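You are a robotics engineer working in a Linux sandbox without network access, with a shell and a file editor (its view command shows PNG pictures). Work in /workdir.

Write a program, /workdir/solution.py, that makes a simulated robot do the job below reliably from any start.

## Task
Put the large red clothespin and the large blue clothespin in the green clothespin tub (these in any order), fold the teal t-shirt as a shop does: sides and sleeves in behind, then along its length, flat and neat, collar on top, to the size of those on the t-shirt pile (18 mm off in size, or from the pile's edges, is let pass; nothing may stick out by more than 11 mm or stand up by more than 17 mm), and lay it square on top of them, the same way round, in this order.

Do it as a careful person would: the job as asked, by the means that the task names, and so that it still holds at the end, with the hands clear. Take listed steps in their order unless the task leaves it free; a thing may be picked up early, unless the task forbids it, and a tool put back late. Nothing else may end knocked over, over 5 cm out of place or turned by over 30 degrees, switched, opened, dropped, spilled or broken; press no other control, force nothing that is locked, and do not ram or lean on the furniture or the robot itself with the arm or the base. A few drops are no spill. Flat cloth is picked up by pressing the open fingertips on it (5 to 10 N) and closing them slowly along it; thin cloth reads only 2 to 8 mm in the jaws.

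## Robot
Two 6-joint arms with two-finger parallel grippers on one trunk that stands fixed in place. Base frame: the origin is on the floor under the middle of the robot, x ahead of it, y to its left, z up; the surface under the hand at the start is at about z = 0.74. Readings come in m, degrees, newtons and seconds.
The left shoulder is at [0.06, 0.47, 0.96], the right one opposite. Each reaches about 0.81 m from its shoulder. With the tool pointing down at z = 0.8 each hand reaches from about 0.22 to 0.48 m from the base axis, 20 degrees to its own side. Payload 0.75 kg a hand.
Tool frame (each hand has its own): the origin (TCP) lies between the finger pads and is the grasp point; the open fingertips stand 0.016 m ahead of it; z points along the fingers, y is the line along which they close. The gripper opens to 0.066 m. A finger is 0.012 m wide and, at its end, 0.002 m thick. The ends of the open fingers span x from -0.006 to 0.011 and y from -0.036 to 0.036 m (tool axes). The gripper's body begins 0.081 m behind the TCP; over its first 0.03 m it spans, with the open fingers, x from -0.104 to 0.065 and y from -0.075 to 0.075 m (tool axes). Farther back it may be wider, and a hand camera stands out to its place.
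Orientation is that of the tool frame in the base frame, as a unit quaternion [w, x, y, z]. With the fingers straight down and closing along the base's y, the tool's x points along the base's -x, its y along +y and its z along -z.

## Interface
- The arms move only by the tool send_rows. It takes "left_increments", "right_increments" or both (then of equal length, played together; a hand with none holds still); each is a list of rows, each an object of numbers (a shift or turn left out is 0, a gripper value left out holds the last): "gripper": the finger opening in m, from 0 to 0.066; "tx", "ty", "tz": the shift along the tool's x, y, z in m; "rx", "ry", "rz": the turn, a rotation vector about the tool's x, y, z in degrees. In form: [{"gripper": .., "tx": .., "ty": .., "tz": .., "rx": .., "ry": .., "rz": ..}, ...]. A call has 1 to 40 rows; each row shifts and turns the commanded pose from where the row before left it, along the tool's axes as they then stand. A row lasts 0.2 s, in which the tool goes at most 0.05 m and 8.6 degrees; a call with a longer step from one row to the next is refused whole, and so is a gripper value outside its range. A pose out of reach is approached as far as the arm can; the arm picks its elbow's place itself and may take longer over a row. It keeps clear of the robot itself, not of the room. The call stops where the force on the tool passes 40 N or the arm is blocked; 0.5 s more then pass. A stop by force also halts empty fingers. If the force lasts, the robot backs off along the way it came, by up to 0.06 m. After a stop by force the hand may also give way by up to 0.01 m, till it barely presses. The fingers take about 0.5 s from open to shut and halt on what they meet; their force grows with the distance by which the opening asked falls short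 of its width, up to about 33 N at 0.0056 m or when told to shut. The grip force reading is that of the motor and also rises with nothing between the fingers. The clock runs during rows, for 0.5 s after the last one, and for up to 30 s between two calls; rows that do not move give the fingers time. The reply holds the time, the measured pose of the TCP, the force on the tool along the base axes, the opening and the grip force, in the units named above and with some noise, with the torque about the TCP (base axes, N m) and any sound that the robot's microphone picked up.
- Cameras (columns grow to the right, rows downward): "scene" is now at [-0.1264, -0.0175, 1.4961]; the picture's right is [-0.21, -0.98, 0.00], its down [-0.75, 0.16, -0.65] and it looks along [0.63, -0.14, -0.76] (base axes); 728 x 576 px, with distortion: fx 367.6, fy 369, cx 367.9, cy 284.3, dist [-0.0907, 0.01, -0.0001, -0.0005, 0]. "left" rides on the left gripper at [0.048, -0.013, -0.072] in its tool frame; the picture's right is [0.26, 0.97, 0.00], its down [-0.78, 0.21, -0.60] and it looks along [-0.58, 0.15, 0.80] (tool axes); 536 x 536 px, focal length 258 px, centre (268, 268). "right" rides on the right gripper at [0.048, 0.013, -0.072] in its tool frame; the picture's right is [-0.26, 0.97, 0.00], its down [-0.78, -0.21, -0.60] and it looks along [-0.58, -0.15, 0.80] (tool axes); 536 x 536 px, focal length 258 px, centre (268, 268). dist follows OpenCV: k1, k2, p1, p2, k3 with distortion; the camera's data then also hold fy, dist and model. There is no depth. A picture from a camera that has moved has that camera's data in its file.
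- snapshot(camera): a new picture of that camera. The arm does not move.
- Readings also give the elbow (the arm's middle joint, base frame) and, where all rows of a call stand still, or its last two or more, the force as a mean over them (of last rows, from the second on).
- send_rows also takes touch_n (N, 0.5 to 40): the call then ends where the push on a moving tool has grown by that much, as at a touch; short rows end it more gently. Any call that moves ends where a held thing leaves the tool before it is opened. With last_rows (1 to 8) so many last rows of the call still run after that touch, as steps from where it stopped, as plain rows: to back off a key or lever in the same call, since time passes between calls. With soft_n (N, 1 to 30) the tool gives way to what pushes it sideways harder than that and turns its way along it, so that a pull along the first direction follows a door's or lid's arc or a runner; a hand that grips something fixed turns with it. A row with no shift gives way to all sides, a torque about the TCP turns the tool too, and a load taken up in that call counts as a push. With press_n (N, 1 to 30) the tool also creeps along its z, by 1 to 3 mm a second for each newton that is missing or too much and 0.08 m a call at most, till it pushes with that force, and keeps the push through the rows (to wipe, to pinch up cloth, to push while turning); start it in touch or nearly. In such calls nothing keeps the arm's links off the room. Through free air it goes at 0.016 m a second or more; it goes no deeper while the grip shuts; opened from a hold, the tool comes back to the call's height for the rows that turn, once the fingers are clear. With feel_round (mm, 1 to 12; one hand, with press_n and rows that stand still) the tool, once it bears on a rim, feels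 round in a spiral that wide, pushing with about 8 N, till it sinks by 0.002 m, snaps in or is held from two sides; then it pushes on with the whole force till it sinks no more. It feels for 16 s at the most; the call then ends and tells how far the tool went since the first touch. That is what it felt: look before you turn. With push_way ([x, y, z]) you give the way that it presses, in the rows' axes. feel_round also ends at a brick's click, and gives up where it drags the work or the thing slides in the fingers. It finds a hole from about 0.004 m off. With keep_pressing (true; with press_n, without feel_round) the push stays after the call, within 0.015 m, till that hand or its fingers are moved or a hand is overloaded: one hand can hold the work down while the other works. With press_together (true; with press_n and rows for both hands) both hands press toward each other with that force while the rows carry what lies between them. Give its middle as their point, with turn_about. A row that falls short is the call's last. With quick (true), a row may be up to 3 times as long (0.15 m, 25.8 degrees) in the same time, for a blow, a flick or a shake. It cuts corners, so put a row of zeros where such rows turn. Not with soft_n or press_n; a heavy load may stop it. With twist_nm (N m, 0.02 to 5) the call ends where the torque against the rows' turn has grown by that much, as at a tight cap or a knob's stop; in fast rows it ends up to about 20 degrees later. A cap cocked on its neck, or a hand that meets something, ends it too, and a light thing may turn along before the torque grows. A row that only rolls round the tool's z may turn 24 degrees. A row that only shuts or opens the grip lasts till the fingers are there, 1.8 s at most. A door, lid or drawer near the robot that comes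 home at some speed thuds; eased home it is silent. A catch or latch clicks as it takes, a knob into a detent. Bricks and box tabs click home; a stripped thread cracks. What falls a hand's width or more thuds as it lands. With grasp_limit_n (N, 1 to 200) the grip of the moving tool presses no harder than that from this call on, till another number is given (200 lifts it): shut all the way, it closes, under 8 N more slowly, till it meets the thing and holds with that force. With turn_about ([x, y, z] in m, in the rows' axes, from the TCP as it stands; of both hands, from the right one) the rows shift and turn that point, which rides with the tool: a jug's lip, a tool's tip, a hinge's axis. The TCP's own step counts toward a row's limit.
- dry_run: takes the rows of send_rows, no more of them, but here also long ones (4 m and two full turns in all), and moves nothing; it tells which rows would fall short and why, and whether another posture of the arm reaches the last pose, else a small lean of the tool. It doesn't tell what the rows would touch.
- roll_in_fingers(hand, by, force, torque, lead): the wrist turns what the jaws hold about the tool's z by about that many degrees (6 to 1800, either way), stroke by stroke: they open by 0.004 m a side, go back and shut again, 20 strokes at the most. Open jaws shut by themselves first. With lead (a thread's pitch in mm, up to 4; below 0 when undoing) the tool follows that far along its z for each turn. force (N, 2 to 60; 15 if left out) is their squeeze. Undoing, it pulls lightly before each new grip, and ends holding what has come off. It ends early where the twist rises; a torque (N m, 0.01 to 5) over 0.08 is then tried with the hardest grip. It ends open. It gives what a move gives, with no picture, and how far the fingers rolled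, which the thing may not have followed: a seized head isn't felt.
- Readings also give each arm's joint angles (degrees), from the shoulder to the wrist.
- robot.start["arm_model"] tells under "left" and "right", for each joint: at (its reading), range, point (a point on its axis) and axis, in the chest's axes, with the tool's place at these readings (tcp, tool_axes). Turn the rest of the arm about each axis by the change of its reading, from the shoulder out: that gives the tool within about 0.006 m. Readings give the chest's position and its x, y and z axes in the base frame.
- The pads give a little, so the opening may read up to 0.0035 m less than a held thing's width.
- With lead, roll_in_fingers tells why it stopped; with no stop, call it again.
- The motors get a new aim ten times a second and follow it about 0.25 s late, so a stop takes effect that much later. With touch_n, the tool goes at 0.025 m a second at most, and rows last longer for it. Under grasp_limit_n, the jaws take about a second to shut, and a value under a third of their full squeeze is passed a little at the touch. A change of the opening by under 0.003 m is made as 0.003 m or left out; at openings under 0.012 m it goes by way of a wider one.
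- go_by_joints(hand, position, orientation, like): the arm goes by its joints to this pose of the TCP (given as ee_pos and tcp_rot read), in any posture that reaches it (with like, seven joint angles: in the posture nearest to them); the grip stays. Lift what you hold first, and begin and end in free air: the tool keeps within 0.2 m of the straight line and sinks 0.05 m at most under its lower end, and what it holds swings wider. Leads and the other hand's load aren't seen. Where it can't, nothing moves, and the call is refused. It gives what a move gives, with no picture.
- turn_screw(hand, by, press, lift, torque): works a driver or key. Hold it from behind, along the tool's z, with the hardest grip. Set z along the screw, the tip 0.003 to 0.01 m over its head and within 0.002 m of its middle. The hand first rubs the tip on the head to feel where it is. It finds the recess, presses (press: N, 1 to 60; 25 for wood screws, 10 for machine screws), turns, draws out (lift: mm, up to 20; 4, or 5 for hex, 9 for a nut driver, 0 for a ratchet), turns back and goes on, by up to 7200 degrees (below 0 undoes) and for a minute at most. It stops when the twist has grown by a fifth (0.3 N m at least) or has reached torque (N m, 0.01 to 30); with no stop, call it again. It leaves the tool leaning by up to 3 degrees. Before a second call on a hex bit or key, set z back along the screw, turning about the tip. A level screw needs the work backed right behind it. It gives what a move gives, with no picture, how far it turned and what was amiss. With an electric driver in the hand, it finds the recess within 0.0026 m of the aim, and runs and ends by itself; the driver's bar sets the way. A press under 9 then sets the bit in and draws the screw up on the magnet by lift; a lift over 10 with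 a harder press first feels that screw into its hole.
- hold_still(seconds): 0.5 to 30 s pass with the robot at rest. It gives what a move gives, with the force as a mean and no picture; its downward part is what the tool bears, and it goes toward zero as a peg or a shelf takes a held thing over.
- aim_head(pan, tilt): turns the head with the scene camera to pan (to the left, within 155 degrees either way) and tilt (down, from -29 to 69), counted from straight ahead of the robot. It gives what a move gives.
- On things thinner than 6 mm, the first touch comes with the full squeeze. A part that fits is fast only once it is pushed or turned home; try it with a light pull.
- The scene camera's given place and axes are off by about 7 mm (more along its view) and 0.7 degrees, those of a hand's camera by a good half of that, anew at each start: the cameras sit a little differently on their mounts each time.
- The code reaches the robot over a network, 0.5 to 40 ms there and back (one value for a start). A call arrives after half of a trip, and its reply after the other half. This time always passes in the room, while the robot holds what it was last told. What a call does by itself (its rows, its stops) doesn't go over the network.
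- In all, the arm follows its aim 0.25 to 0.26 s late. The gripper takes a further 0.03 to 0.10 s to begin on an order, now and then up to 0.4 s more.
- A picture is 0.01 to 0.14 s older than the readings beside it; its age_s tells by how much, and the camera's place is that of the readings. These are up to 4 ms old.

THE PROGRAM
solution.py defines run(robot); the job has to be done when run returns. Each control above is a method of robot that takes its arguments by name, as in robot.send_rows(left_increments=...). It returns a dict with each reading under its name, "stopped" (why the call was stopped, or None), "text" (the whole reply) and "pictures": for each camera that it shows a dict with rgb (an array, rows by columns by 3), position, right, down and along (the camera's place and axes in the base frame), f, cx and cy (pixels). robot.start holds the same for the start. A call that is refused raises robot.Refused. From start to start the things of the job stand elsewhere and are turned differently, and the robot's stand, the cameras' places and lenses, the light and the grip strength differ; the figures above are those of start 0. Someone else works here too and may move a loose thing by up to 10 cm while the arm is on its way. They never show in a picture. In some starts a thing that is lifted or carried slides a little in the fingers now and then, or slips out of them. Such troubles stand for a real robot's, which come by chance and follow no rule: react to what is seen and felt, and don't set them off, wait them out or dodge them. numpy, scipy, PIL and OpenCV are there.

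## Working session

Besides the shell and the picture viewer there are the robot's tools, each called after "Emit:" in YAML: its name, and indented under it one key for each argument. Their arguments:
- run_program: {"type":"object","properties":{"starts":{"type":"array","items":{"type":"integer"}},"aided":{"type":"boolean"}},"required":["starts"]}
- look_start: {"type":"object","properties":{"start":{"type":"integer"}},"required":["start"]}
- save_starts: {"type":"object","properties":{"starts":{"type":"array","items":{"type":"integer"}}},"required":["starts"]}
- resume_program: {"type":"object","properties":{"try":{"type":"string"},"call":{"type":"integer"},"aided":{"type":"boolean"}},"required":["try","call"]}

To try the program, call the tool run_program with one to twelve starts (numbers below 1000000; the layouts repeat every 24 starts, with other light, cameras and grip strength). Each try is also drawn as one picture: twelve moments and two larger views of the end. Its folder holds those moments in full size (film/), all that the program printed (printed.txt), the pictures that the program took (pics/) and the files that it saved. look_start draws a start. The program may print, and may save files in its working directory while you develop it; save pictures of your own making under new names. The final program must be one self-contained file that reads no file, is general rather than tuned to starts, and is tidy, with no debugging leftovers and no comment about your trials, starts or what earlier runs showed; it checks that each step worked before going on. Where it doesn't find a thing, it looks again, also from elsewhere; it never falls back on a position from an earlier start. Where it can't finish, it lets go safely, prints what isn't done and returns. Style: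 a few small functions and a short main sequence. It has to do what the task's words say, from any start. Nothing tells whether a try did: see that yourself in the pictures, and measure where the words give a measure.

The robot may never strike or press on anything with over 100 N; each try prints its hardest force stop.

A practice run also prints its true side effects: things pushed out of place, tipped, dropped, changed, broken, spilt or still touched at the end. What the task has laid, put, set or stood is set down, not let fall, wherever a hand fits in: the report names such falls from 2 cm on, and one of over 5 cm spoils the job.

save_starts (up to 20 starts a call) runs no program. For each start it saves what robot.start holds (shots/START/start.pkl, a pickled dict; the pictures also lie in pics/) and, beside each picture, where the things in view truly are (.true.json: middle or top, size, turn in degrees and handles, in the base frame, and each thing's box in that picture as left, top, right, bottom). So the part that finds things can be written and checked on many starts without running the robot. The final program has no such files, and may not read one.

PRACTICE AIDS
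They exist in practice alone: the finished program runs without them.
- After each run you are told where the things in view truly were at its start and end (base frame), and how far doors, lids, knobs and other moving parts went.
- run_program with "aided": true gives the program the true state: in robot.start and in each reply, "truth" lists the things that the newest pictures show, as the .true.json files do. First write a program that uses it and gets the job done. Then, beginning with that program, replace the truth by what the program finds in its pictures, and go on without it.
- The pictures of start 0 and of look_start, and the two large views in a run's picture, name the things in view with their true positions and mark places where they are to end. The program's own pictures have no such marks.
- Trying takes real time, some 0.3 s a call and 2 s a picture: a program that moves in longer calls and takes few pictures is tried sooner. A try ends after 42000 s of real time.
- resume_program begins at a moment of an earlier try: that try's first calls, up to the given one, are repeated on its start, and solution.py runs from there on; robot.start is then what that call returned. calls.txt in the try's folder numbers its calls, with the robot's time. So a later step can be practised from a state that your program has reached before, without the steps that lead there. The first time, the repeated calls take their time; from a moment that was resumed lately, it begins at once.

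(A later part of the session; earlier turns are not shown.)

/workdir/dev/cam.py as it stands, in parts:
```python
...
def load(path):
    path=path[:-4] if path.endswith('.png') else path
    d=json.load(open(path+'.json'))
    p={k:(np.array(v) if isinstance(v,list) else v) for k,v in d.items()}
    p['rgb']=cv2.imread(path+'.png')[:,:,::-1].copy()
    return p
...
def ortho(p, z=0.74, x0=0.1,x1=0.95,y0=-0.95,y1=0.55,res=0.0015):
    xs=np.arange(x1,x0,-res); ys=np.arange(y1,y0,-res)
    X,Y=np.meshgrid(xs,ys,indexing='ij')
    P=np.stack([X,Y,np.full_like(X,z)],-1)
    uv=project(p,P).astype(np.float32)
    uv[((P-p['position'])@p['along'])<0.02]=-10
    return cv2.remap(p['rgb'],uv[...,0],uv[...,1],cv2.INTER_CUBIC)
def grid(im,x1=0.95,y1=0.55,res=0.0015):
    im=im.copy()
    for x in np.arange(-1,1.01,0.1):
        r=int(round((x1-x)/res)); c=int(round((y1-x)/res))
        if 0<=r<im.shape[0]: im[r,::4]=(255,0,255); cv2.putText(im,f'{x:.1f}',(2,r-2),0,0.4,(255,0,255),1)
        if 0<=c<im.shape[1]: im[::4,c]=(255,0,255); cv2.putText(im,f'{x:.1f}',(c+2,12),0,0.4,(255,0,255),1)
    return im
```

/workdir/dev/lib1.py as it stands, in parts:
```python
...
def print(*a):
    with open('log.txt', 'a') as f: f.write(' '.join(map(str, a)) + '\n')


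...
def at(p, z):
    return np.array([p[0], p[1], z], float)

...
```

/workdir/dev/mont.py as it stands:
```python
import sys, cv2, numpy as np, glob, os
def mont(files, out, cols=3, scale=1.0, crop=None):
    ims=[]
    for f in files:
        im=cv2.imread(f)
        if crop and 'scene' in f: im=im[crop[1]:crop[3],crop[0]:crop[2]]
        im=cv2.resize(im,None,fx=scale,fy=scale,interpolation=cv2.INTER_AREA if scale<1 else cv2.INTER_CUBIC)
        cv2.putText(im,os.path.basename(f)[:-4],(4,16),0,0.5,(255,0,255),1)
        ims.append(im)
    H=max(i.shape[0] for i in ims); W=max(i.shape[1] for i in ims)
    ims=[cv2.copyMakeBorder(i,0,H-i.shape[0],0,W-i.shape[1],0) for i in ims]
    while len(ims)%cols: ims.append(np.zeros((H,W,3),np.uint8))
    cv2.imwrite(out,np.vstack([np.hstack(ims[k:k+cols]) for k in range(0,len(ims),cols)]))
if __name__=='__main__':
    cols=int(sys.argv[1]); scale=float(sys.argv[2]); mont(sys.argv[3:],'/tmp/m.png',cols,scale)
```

```bash
cd /workdir; ls runs/011_start0/pics runs/011_start15/pics | head -80; cat runs/011_start0/log.txt | cut -c1-220 | tail -60
```

```text
runs/011_start0/pics:
000_left.json
000_left.png
000_right.json
000_right.png
000_scene.json
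000_scene.png
014_scene.json
014_scene.png
019_scene.json
019_scene.png
020_left.json
020_left.png
024_scene.json
024_scene.png
028_scene.json
028_scene.png
030_left.json
030_left.png
031_right.json
031_right.png
034_left.json
034_left.png
035_right.json
035_right.png
037_scene.json
037_scene.png
039_scene.json
039_scene.png
042_scene.json
042_scene.png
044_right.json
044_right.png

runs/011_start15/pics:
000_left.json
000_left.png
000_right.json
000_right.png
000_scene.json
000_scene.png
013_scene.json
013_scene.png
019_scene.json
019_scene.png
020_right.json
020_right.png
024_scene.json
024_scene.png
028_scene.json
028_scene.png
030_left.json
030_left.png
031_right.json
031_right.png
034_left.json
034_left.png
035_right.json
035_right.png
037_scene.json
037_scene.png
039_scene.json
039_scene.png
042_scene.json
042_scene.png
044_right.json
044_right.png
variant 0
#2 t=3.3 r=2 r pos=[ 0.3   -0.448  1.048] err=[ 0  2 -2] F=[5.7, 0.6, 4.3] w=0.066 gf=0.1
#3 t=7.0 r=4 l pos=[0.294 0.064 0.762] err=[ 3 -3  4] F=[-0.6, 0.6, 5.2] w=0.0151 gf=33.1
#4 t=10.9 r=8 l pos=[0.533 0.207 0.832] err=[ -5  -1 -18] F=[-0.1, -1.3, -4.1] w=0.0281 gf=0.1
#5 t=14.1 r=10 l pos=[0.449 0.062 0.761] err=[ 1 -2  4] F=[-7.0, 6.8, 3.7] w=0.0152 gf=32.6
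#6 t=17.6 r=13 l pos=[0.563 0.223 0.833] err=[ -4   1 -17] F=[0.3, 0.7, -4.5] w=0.0282 gf=0.1
#7 t=19.9 r=15 l pos=[0.597 0.234 0.778] err=[ 1 -2  1] F=[-2.0, 1.1, 3.4] w=0.0022 gf=33.2
#8 t=24.0 r=19 l pos=[0.444 0.492 0.858] err=[ -6  -8 -12] F=[-0.6, -0.4, -4.4] w=0.035 gf=0.0
#9 t=25.5 r=20 l pos=[0.398 0.348 0.992] err=[-2 -2 -8] F=[-0.1, -0.8, -3.8] w=0.066 gf=0.1
#10 snap scene own=[[0.485, -0.216, 0.743], [0.425, -0.2, 0.741], [0.506, -0.033, 0.741], [0.524, -0.251, 0.745]] neck=[0.539, -0.223, 0.742] open=0.22 top=0.819 {}
#11 t=28.9 r=27 r pos=[ 0.506 -0.044  0.788] err=[2 1 5] F=[1.9, 2.3, 3.5] w=0.051 gf=0.1
#12 t=31.1 r=66 r pos=[ 0.51  -0.043  0.76 ] err=[ 8  3 14] F=[-5.8, -6.7, 9.4] w=0.006 gf=19.1
#13 t=35.2 r=137 l pos=[0.45 0.15 0.92] err=[-1  0  0] F=[-5.4, 2.9, 3.2] w=0.066 gf=0.1
#13 t=35.2 r=137 r pos=[ 0.422 -0.033  1.375] err=[ 2 -3 -5] F=[-6.7, -9.3, -10.5] w=0.0053 gf=33.1
#14 snap scene own=[[0.343, -0.081, 0.894], [0.433, 0.05, 1.08], [0.42, -0.013, 1.372], [0.435, -0.043, 0.894]] neck=[0.46, 0.039, 1.127] open=0.1 top=1.402 {}
#15 snap left
#16 t=37.6 r=172 l pos=[ 0.437 -0.055  0.912] err=[1 1 0] F=[-7.0, 6.2, 2.3] w=0.0018 gf=33.1
d 0.46405884325158586
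#17 t=40.9 r=232 l pos=[0.66  0.275 1.155] err=[-1 -7 -5] F=[-13.5, 3.8, -7.2] w=0.0018 gf=32.5
#17 t=40.9 r=232 r pos=[ 0.658 -0.178  1.154] err=[-2  5 -6] F=[-14.0, -5.9, -6.8] w=0.0052 gf=32.6
#18 snap scene own=[[0.716, 0.127, 0.788], [0.63, -0.163, 0.84], [0.662, -0.159, 1.146], [0.665, 0.27, 1.142]] neck=[0.682, 0.042, 1.032] open=0.16 top=1.174 {}
#19 t=44.8 r=329 l pos=[0.281 0.29  0.784] err=[ 1 -2 -1] F=[5.2, -4.3, -4.4] w=0.0398 gf=0.1
#19 t=44.8 r=329 r pos=[ 0.282 -0.171  0.784] err=[ 2  1 -1] F=[5.5, 5.7, -3.5] w=0.0402 gf=0.0
#20 t=47.5 r=347 l pos=[0.327 0.497 0.998] err=[-3 -3 -2] F=[-6.1, -1.0, -2.8] w=0.0398 gf=0.1
#20 t=47.5 r=347 r pos=[ 0.326 -0.496  0.992] err=[-5  4 -8] F=[-4.5, 1.3, -4.8] w=0.0402 gf=0.1
#21 snap scene own=[[0.619, 0.101, 0.742], [0.527, -0.221, 0.742], [0.264, -0.159, 0.772], [0.28, 0.294, 0.746]] neck=[0.385, 0.036, 0.746] open=0.69 top=0.779 {}
#22 t=50.8 r=351 l pos=[0.608 0.094 0.786] err=[-2  1  2] F=[-7.8, 4.4, 2.9] w=0.0398 gf=0.1
#22 t=50.8 r=351 r pos=[ 0.525 -0.207  0.787] err=[1 2 6] F=[2.3, 1.0, 3.0] w=0.0402 gf=0.1
#23 snap left
#24 snap right
#25 t=53.1 r=380 l pos=[0.614 0.084 0.761] err=[ 3 -9 14] F=[1.3, -1.6, 8.7] w=0.0038 gf=6.0
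#25 t=53.1 r=380 r pos=[ 0.527 -0.202  0.759] err=[ 4 10 15] F=[-4.7, -1.7, 12.4] w=0.0038 gf=8.1
#26 snap left
#27 snap right
half 0.15728358848039645
#28 t=57.8 r=437 l pos=[0.678 0.155 1.211] err=[-2 -2 -9] F=[-12.9, 5.6, -5.4] w=0.0037 gf=5.8
#28 t=57.8 r=437 r pos=[ 0.679 -0.156  1.211] err=[-1  1 -9] F=[-14.0, -4.9, -6.3] w=0.0036 gf=7.8
#29 snap scene own=[[0.692, 0.141, 1.201], [0.697, -0.147, 1.194], [0.778, -0.161, 0.847], [0.731, 0.161, 0.803]] neck=[0.74, -0.024, 0.756] open=0.13 top=1.233 {}
#30 t=61.9 r=480 l pos=[0.271 0.152 0.777] err=[ 1 -5  2] F=[2.2, -4.6, -0.5] w=0.0037 gf=5.4
#30 t=61.9 r=480 r pos=[ 0.272 -0.15   0.779] err=[2 7 4] F=[1.5, 5.0, 1.0] w=0.0034 gf=6.5
#31 snap scene own=[[0.27, 0.159, 0.757], [0.268, -0.164, 0.754], [0.539, -0.151, 0.777], [0.618, 0.198, 0.76]] neck=[0.655, -0.012, 0.742] open=0.77 top=0.784 {}
#32 t=63.2 r=495 l pos=[0.27  0.154 0.777] err=[ 0 -3  2] F=[0.8, -1.9, -0.7] w=0.0397 gf=0.1
#32 t=63.2 r=495 r pos=[ 0.272 -0.15   0.779] err=[2 7 4] F=[0.1, 0.2, -0.6] w=0.0403 gf=0.1
#33 t=66.0 r=499 l pos=[0.327 0.498 0.996] err=[-3 -2 -4] F=[-5.7, -1.6, -2.6] w=0.0397 gf=0.1
#33 t=66.0 r=499 r pos=[ 0.328 -0.497  0.995] err=[-2  3 -5] F=[-5.3, 0.3, -2.9] w=0.0403 gf=0.1
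#34 snap scene own=[[0.273, 0.167, 0.762], [0.272, -0.151, 0.746], [0.537, -0.152, 0.775], [0.618, 0.198, 0.76]] neck=[0.655, -0.012, 0.742] open=0.78 top=0.783 {}
#35 t=68.7 r=502 r pos=[ 0.378 -0.084  1.1  ] err=[-2 -5  0] F=[-5.4, -7.7, -4.5] w=0.0403 gf=0.1
#36 snap right
```

View /workdir/start0/pics/000_scene.png

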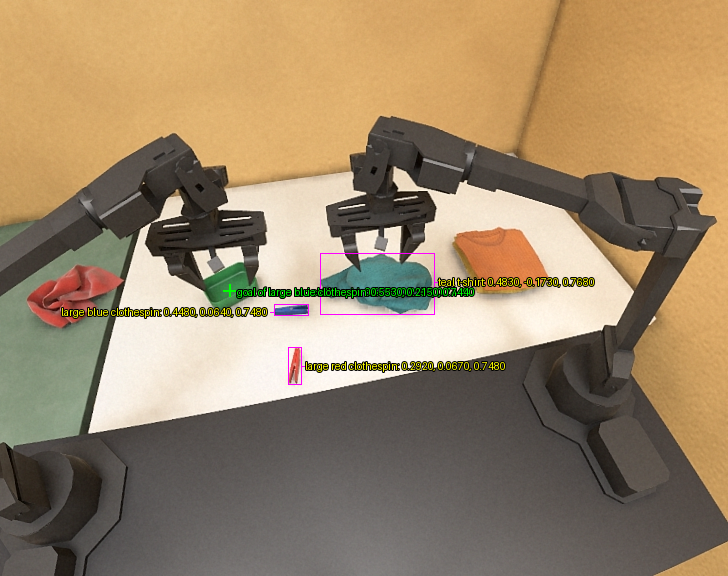

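```bash
cd /workdir; cat > /tmp/v.py <<'E'
import sys; sys.path.insert(0,'dev')
from cam import *
ims=[]
for f in ['runs/011_start0/pics/028_scene','runs/011_start0/pics/042_scene','runs/011_start15/pics/028_scene','runs/011_start15/pics/042_scene']:
    p=load(f); im=grid(ortho(p,0.745,0.15,0.85,-0.7,0.4,0.0015),0.85,0.4); ims.append(im[:,:,::-1])
cv2.imwrite('/tmp/m.png',np.vstack([np.hstack(ims[:2]),np.hstack(ims[2:])]))
E
python3 /tmp/v.py
```

```text
(no output)
```

View /tmp/m.png

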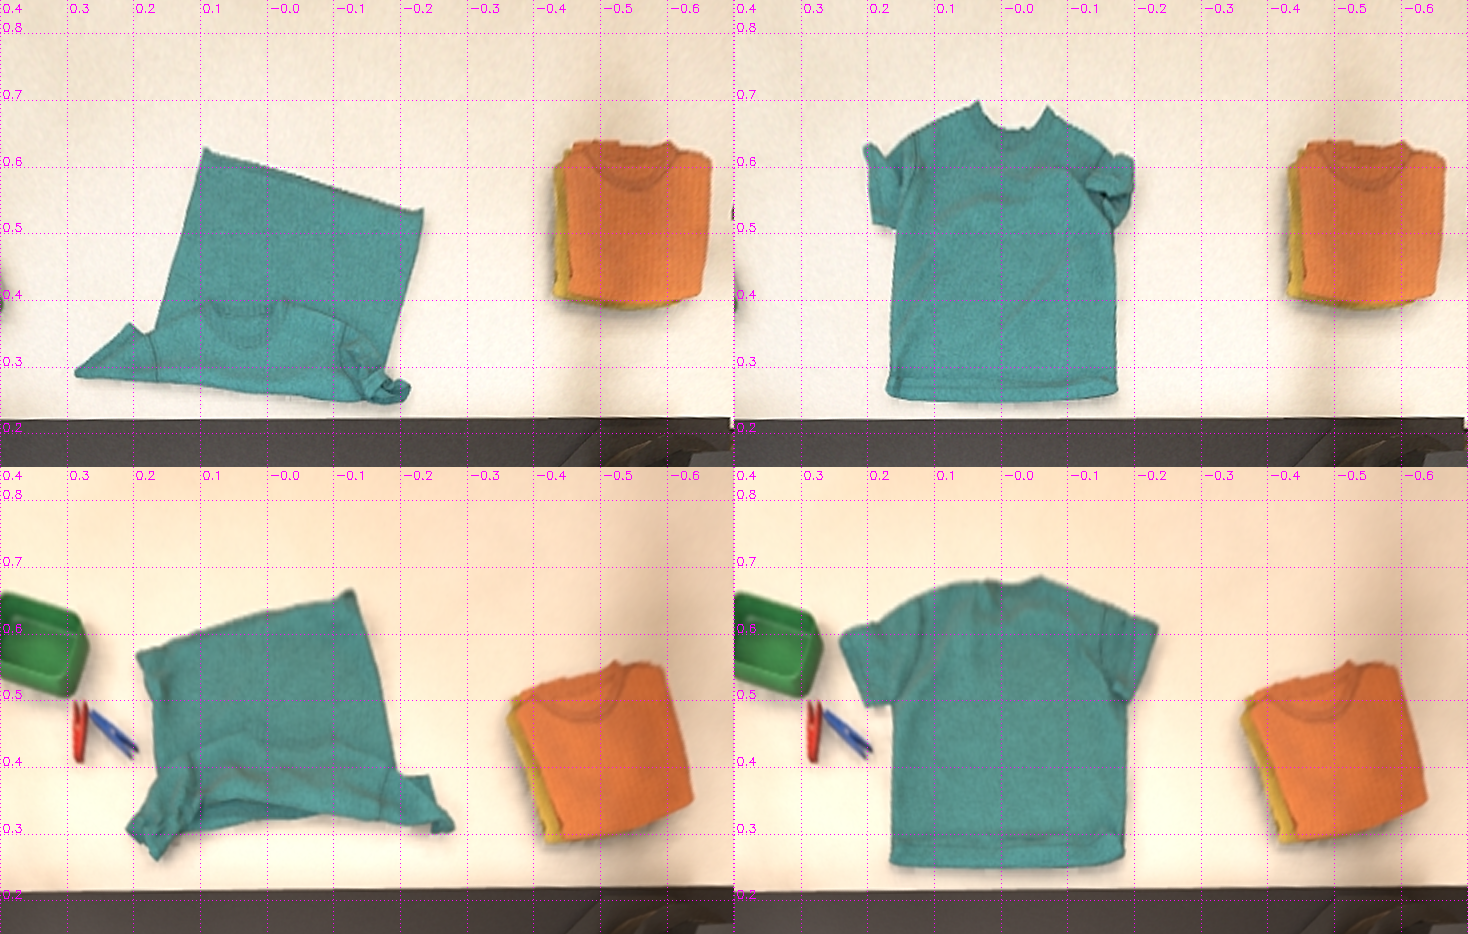

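```bash
cd /workdir; python3 dev/mont.py 3 0.9 runs/011_start15/pics/{030_left,034_left,035_right,037_scene,039_scene,044_right}.png
```

```text
(no output)
```

View /tmp/m.png

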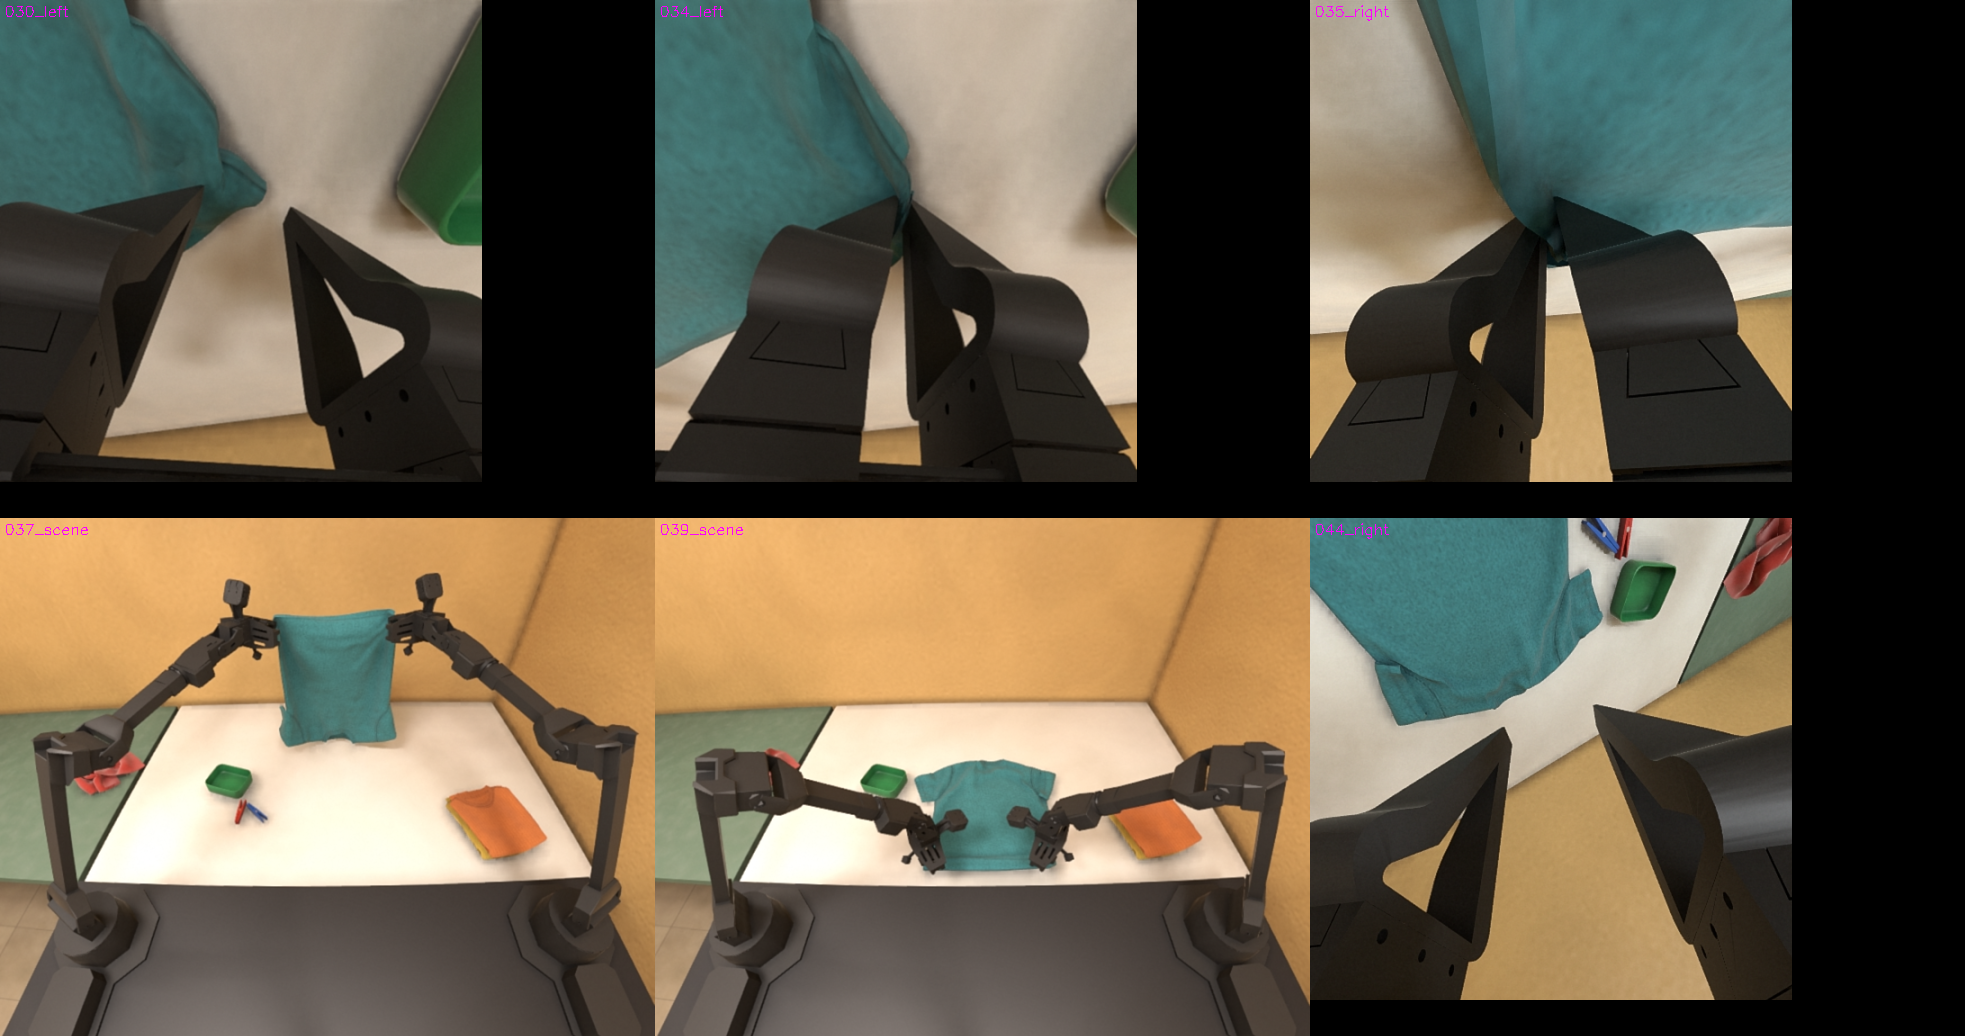

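```bash
cd /workdir; cat shots/0/pics/000_scene.true.json | head -c 2500; echo; cat > /tmp/v.py <<'E'
import sys; sys.path.insert(0,'dev')
from cam import *
import pickle
rows={}
for n in range(24):
    p=load(f'shots/{n}/pics/000_scene'); T={t['name']:t for t in json.load(open(f'shots/{n}/pics/000_scene.true.json'))} if isinstance(json.load(open(f'shots/{n}/pics/000_scene.true.json')),list) else None
    im=ortho(p,0.74,0.3,0.9,-0.6,0.35,0.005).reshape(-1,3).astype(float)
    w=im[im.min(1)>np.percentile(im.min(1),70)]
    print(n,np.round(np.median(w,0)), end=' | ')
    q=load(f'shots/{n}/pics/000_right'); im=q['rgb'].reshape(-1,3).astype(float); w=im[im.min(1)>np.percentile(im.min(1),90)]; print(np.round(np.median(w,0)))
E
python3 /tmp/v.py
```

```text
{"time_s": 0.0, "things": [{"name": "large red clothespin", "centre": [0.292, 0.067, 0.748], "size": [0.084, 0.018, 0.016], "yaw": 167.0, "tilt": 0, "foot_top_z": [0.74, 0.756], "box": [288, 347, 301, 384]}, {"name": "peg tub", "top": [0.553, 0.215, 0.744], "size": [0.124, 0.094], "yaw": -64.0}, {"name": "large blue clothespin", "centre": [0.448, 0.064, 0.748], "size": [0.084, 0.018, 0.016], "yaw": -96.0, "tilt": 0, "foot_top_z": [0.74, 0.756], "box": [274, 304, 308, 315]}, {"name": "teal t-shirt", "centre": [0.483, -0.173, 0.768], "corners": [[0.382, -0.202, 0.742], [0.463, -0.311, 0.766], [0.597, -0.217, 0.742], [0.514, -0.021, 0.77]], "top_z": 0.819, "own_corners": [[0.485, -0.216, 0.743], [0.425, -0.2, 0.741], [0.506, -0.033, 0.741], [0.524, -0.251, 0.745]], "lies_open": 0.22, "neck": [0.539, -0.223, 0.742], "box": [320, 253, 434, 314]}]}
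0 [248. 237. 221.] | [206. 207. 200.]
1 [176. 180. 175.] | [177. 179. 176.]
2 [213. 216. 207.] | [176. 171. 158.]
3 [255. 246. 227.] | [230. 227. 220.]
4 [217. 214. 209.] | [180. 192. 201.]
5 [213. 206. 189.] | [179. 180. 171.]
6 [232. 229. 212.] | [204. 200. 187.]
7 [201. 191. 181.] | [214. 200. 182.]
8 [244. 243. 236.] | [249. 252. 247.]
9 [217. 215. 202.] | [211. 203. 188.]
10 [210. 197. 176.] | [156. 153. 144.]
11 [219. 210. 185.] | [192. 187. 169.]
12 [191. 178. 164.] | [174. 164. 153.]
13 [224. 218. 199.] | [182. 181. 172.]
14 [249. 245. 228.] | [192. 195. 172.]
15 [255. 233. 205.] | [180. 176. 166.]
16 [202. 196. 182.] | [189. 185. 167.]
17 [237. 218. 200.] | [192. 189. 180.]
18 [243. 234. 218.] | [251. 241. 231.]
19 [228. 220. 200.] | [228. 220. 200.]
20 [248. 249. 246.] | [199. 209. 211.]
21 [220. 218. 207.] | [170. 176. 174.]
22 [232. 232. 215.] | [197. 196. 182.]
23 [213. 204. 185.] | [181. 171. 156.]
```

```bash
cd /workdir; cat > /tmp/v.py <<'E'
import sys; sys.path.insert(0,'dev')
from cam import *
H=np.zeros((256,180))
ims=[]
for n in range(24):
  for c in ('scene','left','right'):
    p=load(f'shots/{n}/pics/000_{c}')
    im=p['rgb'].astype(np.float32); m=im.min(2); w=np.median(im[m>=np.percentile(m,95)],0)
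    im=cv2.GaussianBlur(im/w,(0,0),0.7)
    hsv=cv2.cvtColor(im.astype(np.float32),cv2.COLOR_RGB2HSV)
    ok=hsv[...,2]>0.2
    h=((hsv[...,0][ok]+30)%360/2).astype(int)%180; s=(hsv[...,1][ok]*255).astype(int)
    np.add.at(H,(s,h),1)
im=np.log1p(H); im=(im/im.max()*255).astype(np.uint8); im=cv2.applyColorMap(cv2.resize(im,(1440,768),interpolation=0),cv2.COLORMAP_JET)
for h in range(-30,330,15): cv2.putText(im,str(h),((h+30)*4,760),0,0.5,(255,255,255),1); im[::6,(h+30)*4]=255
for s in np.arange(0.1,1,0.1): cv2.putText(im,f'{s:.1f}',(0,int(s*768)),0,0.5,(255,255,255),1); im[int(s*768),::6]=255
cv2.imwrite('/tmp/m.png',im)
E
python3 /tmp/v.py
```

```text
(no output)
```

View /tmp/m.png

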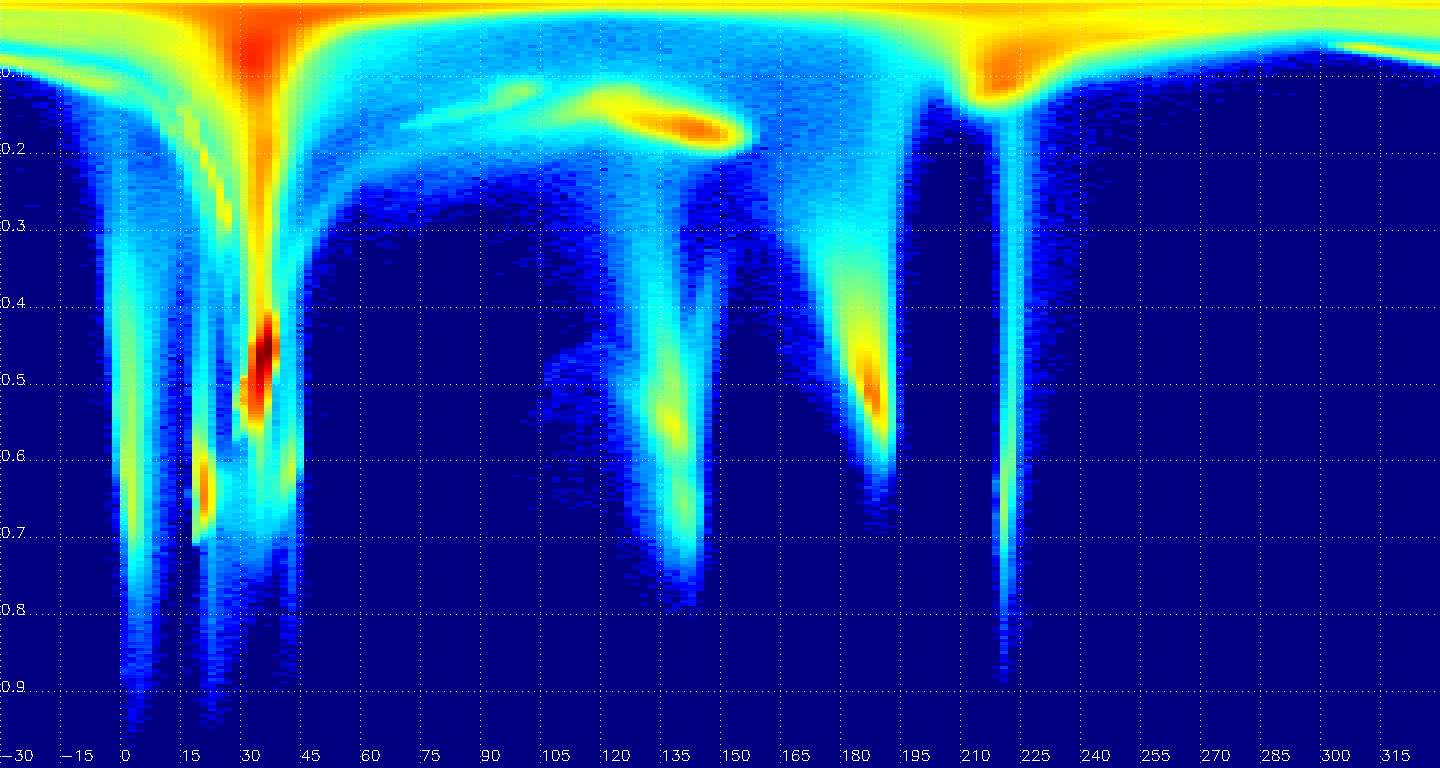

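```bash
cd /workdir; cat > /tmp/v.py <<'E'
import sys; sys.path.insert(0,'dev')
from cam import *
for n in range(24):
    T={t['name']:t for t in json.load(open(f'shots/{n}/pics/000_scene.true.json'))['things']}
    s=T['teal t-shirt']; S1=np.array(s['own_corners'][2]); c=np.array(s['centre'])
    p=load(f'shots/{n}/pics/000_scene'); im=ortho(p,0.74,0.0,1.3,-1.1,0.9,0.004).astype(float); m=im.min(2); w=np.median(im[m>np.percentile(m,90)],0); im/=w
    white=(im.min(2)>0.62)&(im.min(2)/(im.max(2)+1e-6)>0.8)
    xs=1.3-np.arange(im.shape[0])*0.004; ys=0.9-np.arange(im.shape[1])*0.004
    r=np.where(white.sum(1)>40)[0]; cc=np.where(white.sum(0)>25)[0]
    print(n,'S1',S1[:2],'rL %.2f rR %.2f'%(np.hypot(S1[0]-.06,S1[1]-.47),np.hypot(S1[0]-.06,S1[1]+.47)),'dir %d'%np.degrees(np.arctan2(*(S1-c)[1::-1])),'front %.2f left %.2f'%(xs[r.max()],ys[cc.min()]), [k for k in T if 'pile' in k])
E
python3 /tmp/v.py
```

```text
0 S1 [ 0.506 -0.033] rL 0.67 rR 0.62 dir 80 front 0.22 left 0.51 []
1 S1 [ 0.455 -0.08 ] rL 0.68 rR 0.56 dir 99 front 0.24 left 0.53 []
2 S1 [ 0.523 -0.143] rL 0.77 rR 0.57 dir 69 front 0.25 left 0.45 []
3 S1 [ 0.317 -0.031] rL 0.56 rR 0.51 dir 84 front 0.11 left 0.52 []
4 S1 [0.45  0.035] rL 0.58 rR 0.64 dir 98 front 0.23 left 0.58 []
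5 S1 [ 0.435 -0.04 ] rL 0.63 rR 0.57 dir 105 front 0.22 left 0.59 []
6 S1 [ 0.513 -0.059] rL 0.70 rR 0.61 dir 99 front 0.25 left 0.51 []
7 S1 [ 0.564 -0.047] rL 0.72 rR 0.66 dir 72 front 0.26 left 0.58 []
8 S1 [ 0.534 -0.057] rL 0.71 rR 0.63 dir 86 front 0.24 left 0.47 []
9 S1 [ 0.448 -0.09 ] rL 0.68 rR 0.54 dir 82 front 0.22 left 0.47 []
10 S1 [0.415 0.177] rL 0.46 rR 0.74 dir 99 front 0.21 left 0.66 []
11 S1 [ 0.318 -0.08 ] rL 0.61 rR 0.47 dir 90 front 0.22 left 0.48 []
12 S1 [0.457 0.137] rL 0.52 rR 0.73 dir 96 front 0.21 left 0.60 []
13 S1 [0.463 0.09 ] rL 0.55 rR 0.69 dir 87 front 0.21 left 0.68 []
14 S1 [0.491 0.082] rL 0.58 rR 0.70 dir 83 front 0.21 left 0.63 []
15 S1 [0.54  0.156] rL 0.57 rR 0.79 dir 61 front 0.23 left 0.68 []
16 S1 [0.474 0.015] rL 0.62 rR 0.64 dir 105 front 0.20 left 0.57 []
17 S1 [0.538 0.111] rL 0.60 rR 0.75 dir 74 front 0.25 left 0.63 []
18 S1 [ 0.395 -0.245] rL 0.79 rR 0.40 dir 96 front 0.14 left 0.37 []
19 S1 [ 0.491 -0.093] rL 0.71 rR 0.57 dir 71 front 0.25 left 0.48 []
20 S1 [ 0.504 -0.108] rL 0.73 rR 0.57 dir 74 front 0.21 left 0.50 []
21 S1 [ 0.503 -0.067] rL 0.70 rR 0.60 dir 95 front 0.30 left 0.53 []
22 S1 [ 0.432 -0.093] rL 0.67 rR 0.53 dir 92 front 0.26 left 0.48 []
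23 S1 [0.535 0.107] rL 0.60 rR 0.75 dir 70 front 0.23 left 0.60 []
```

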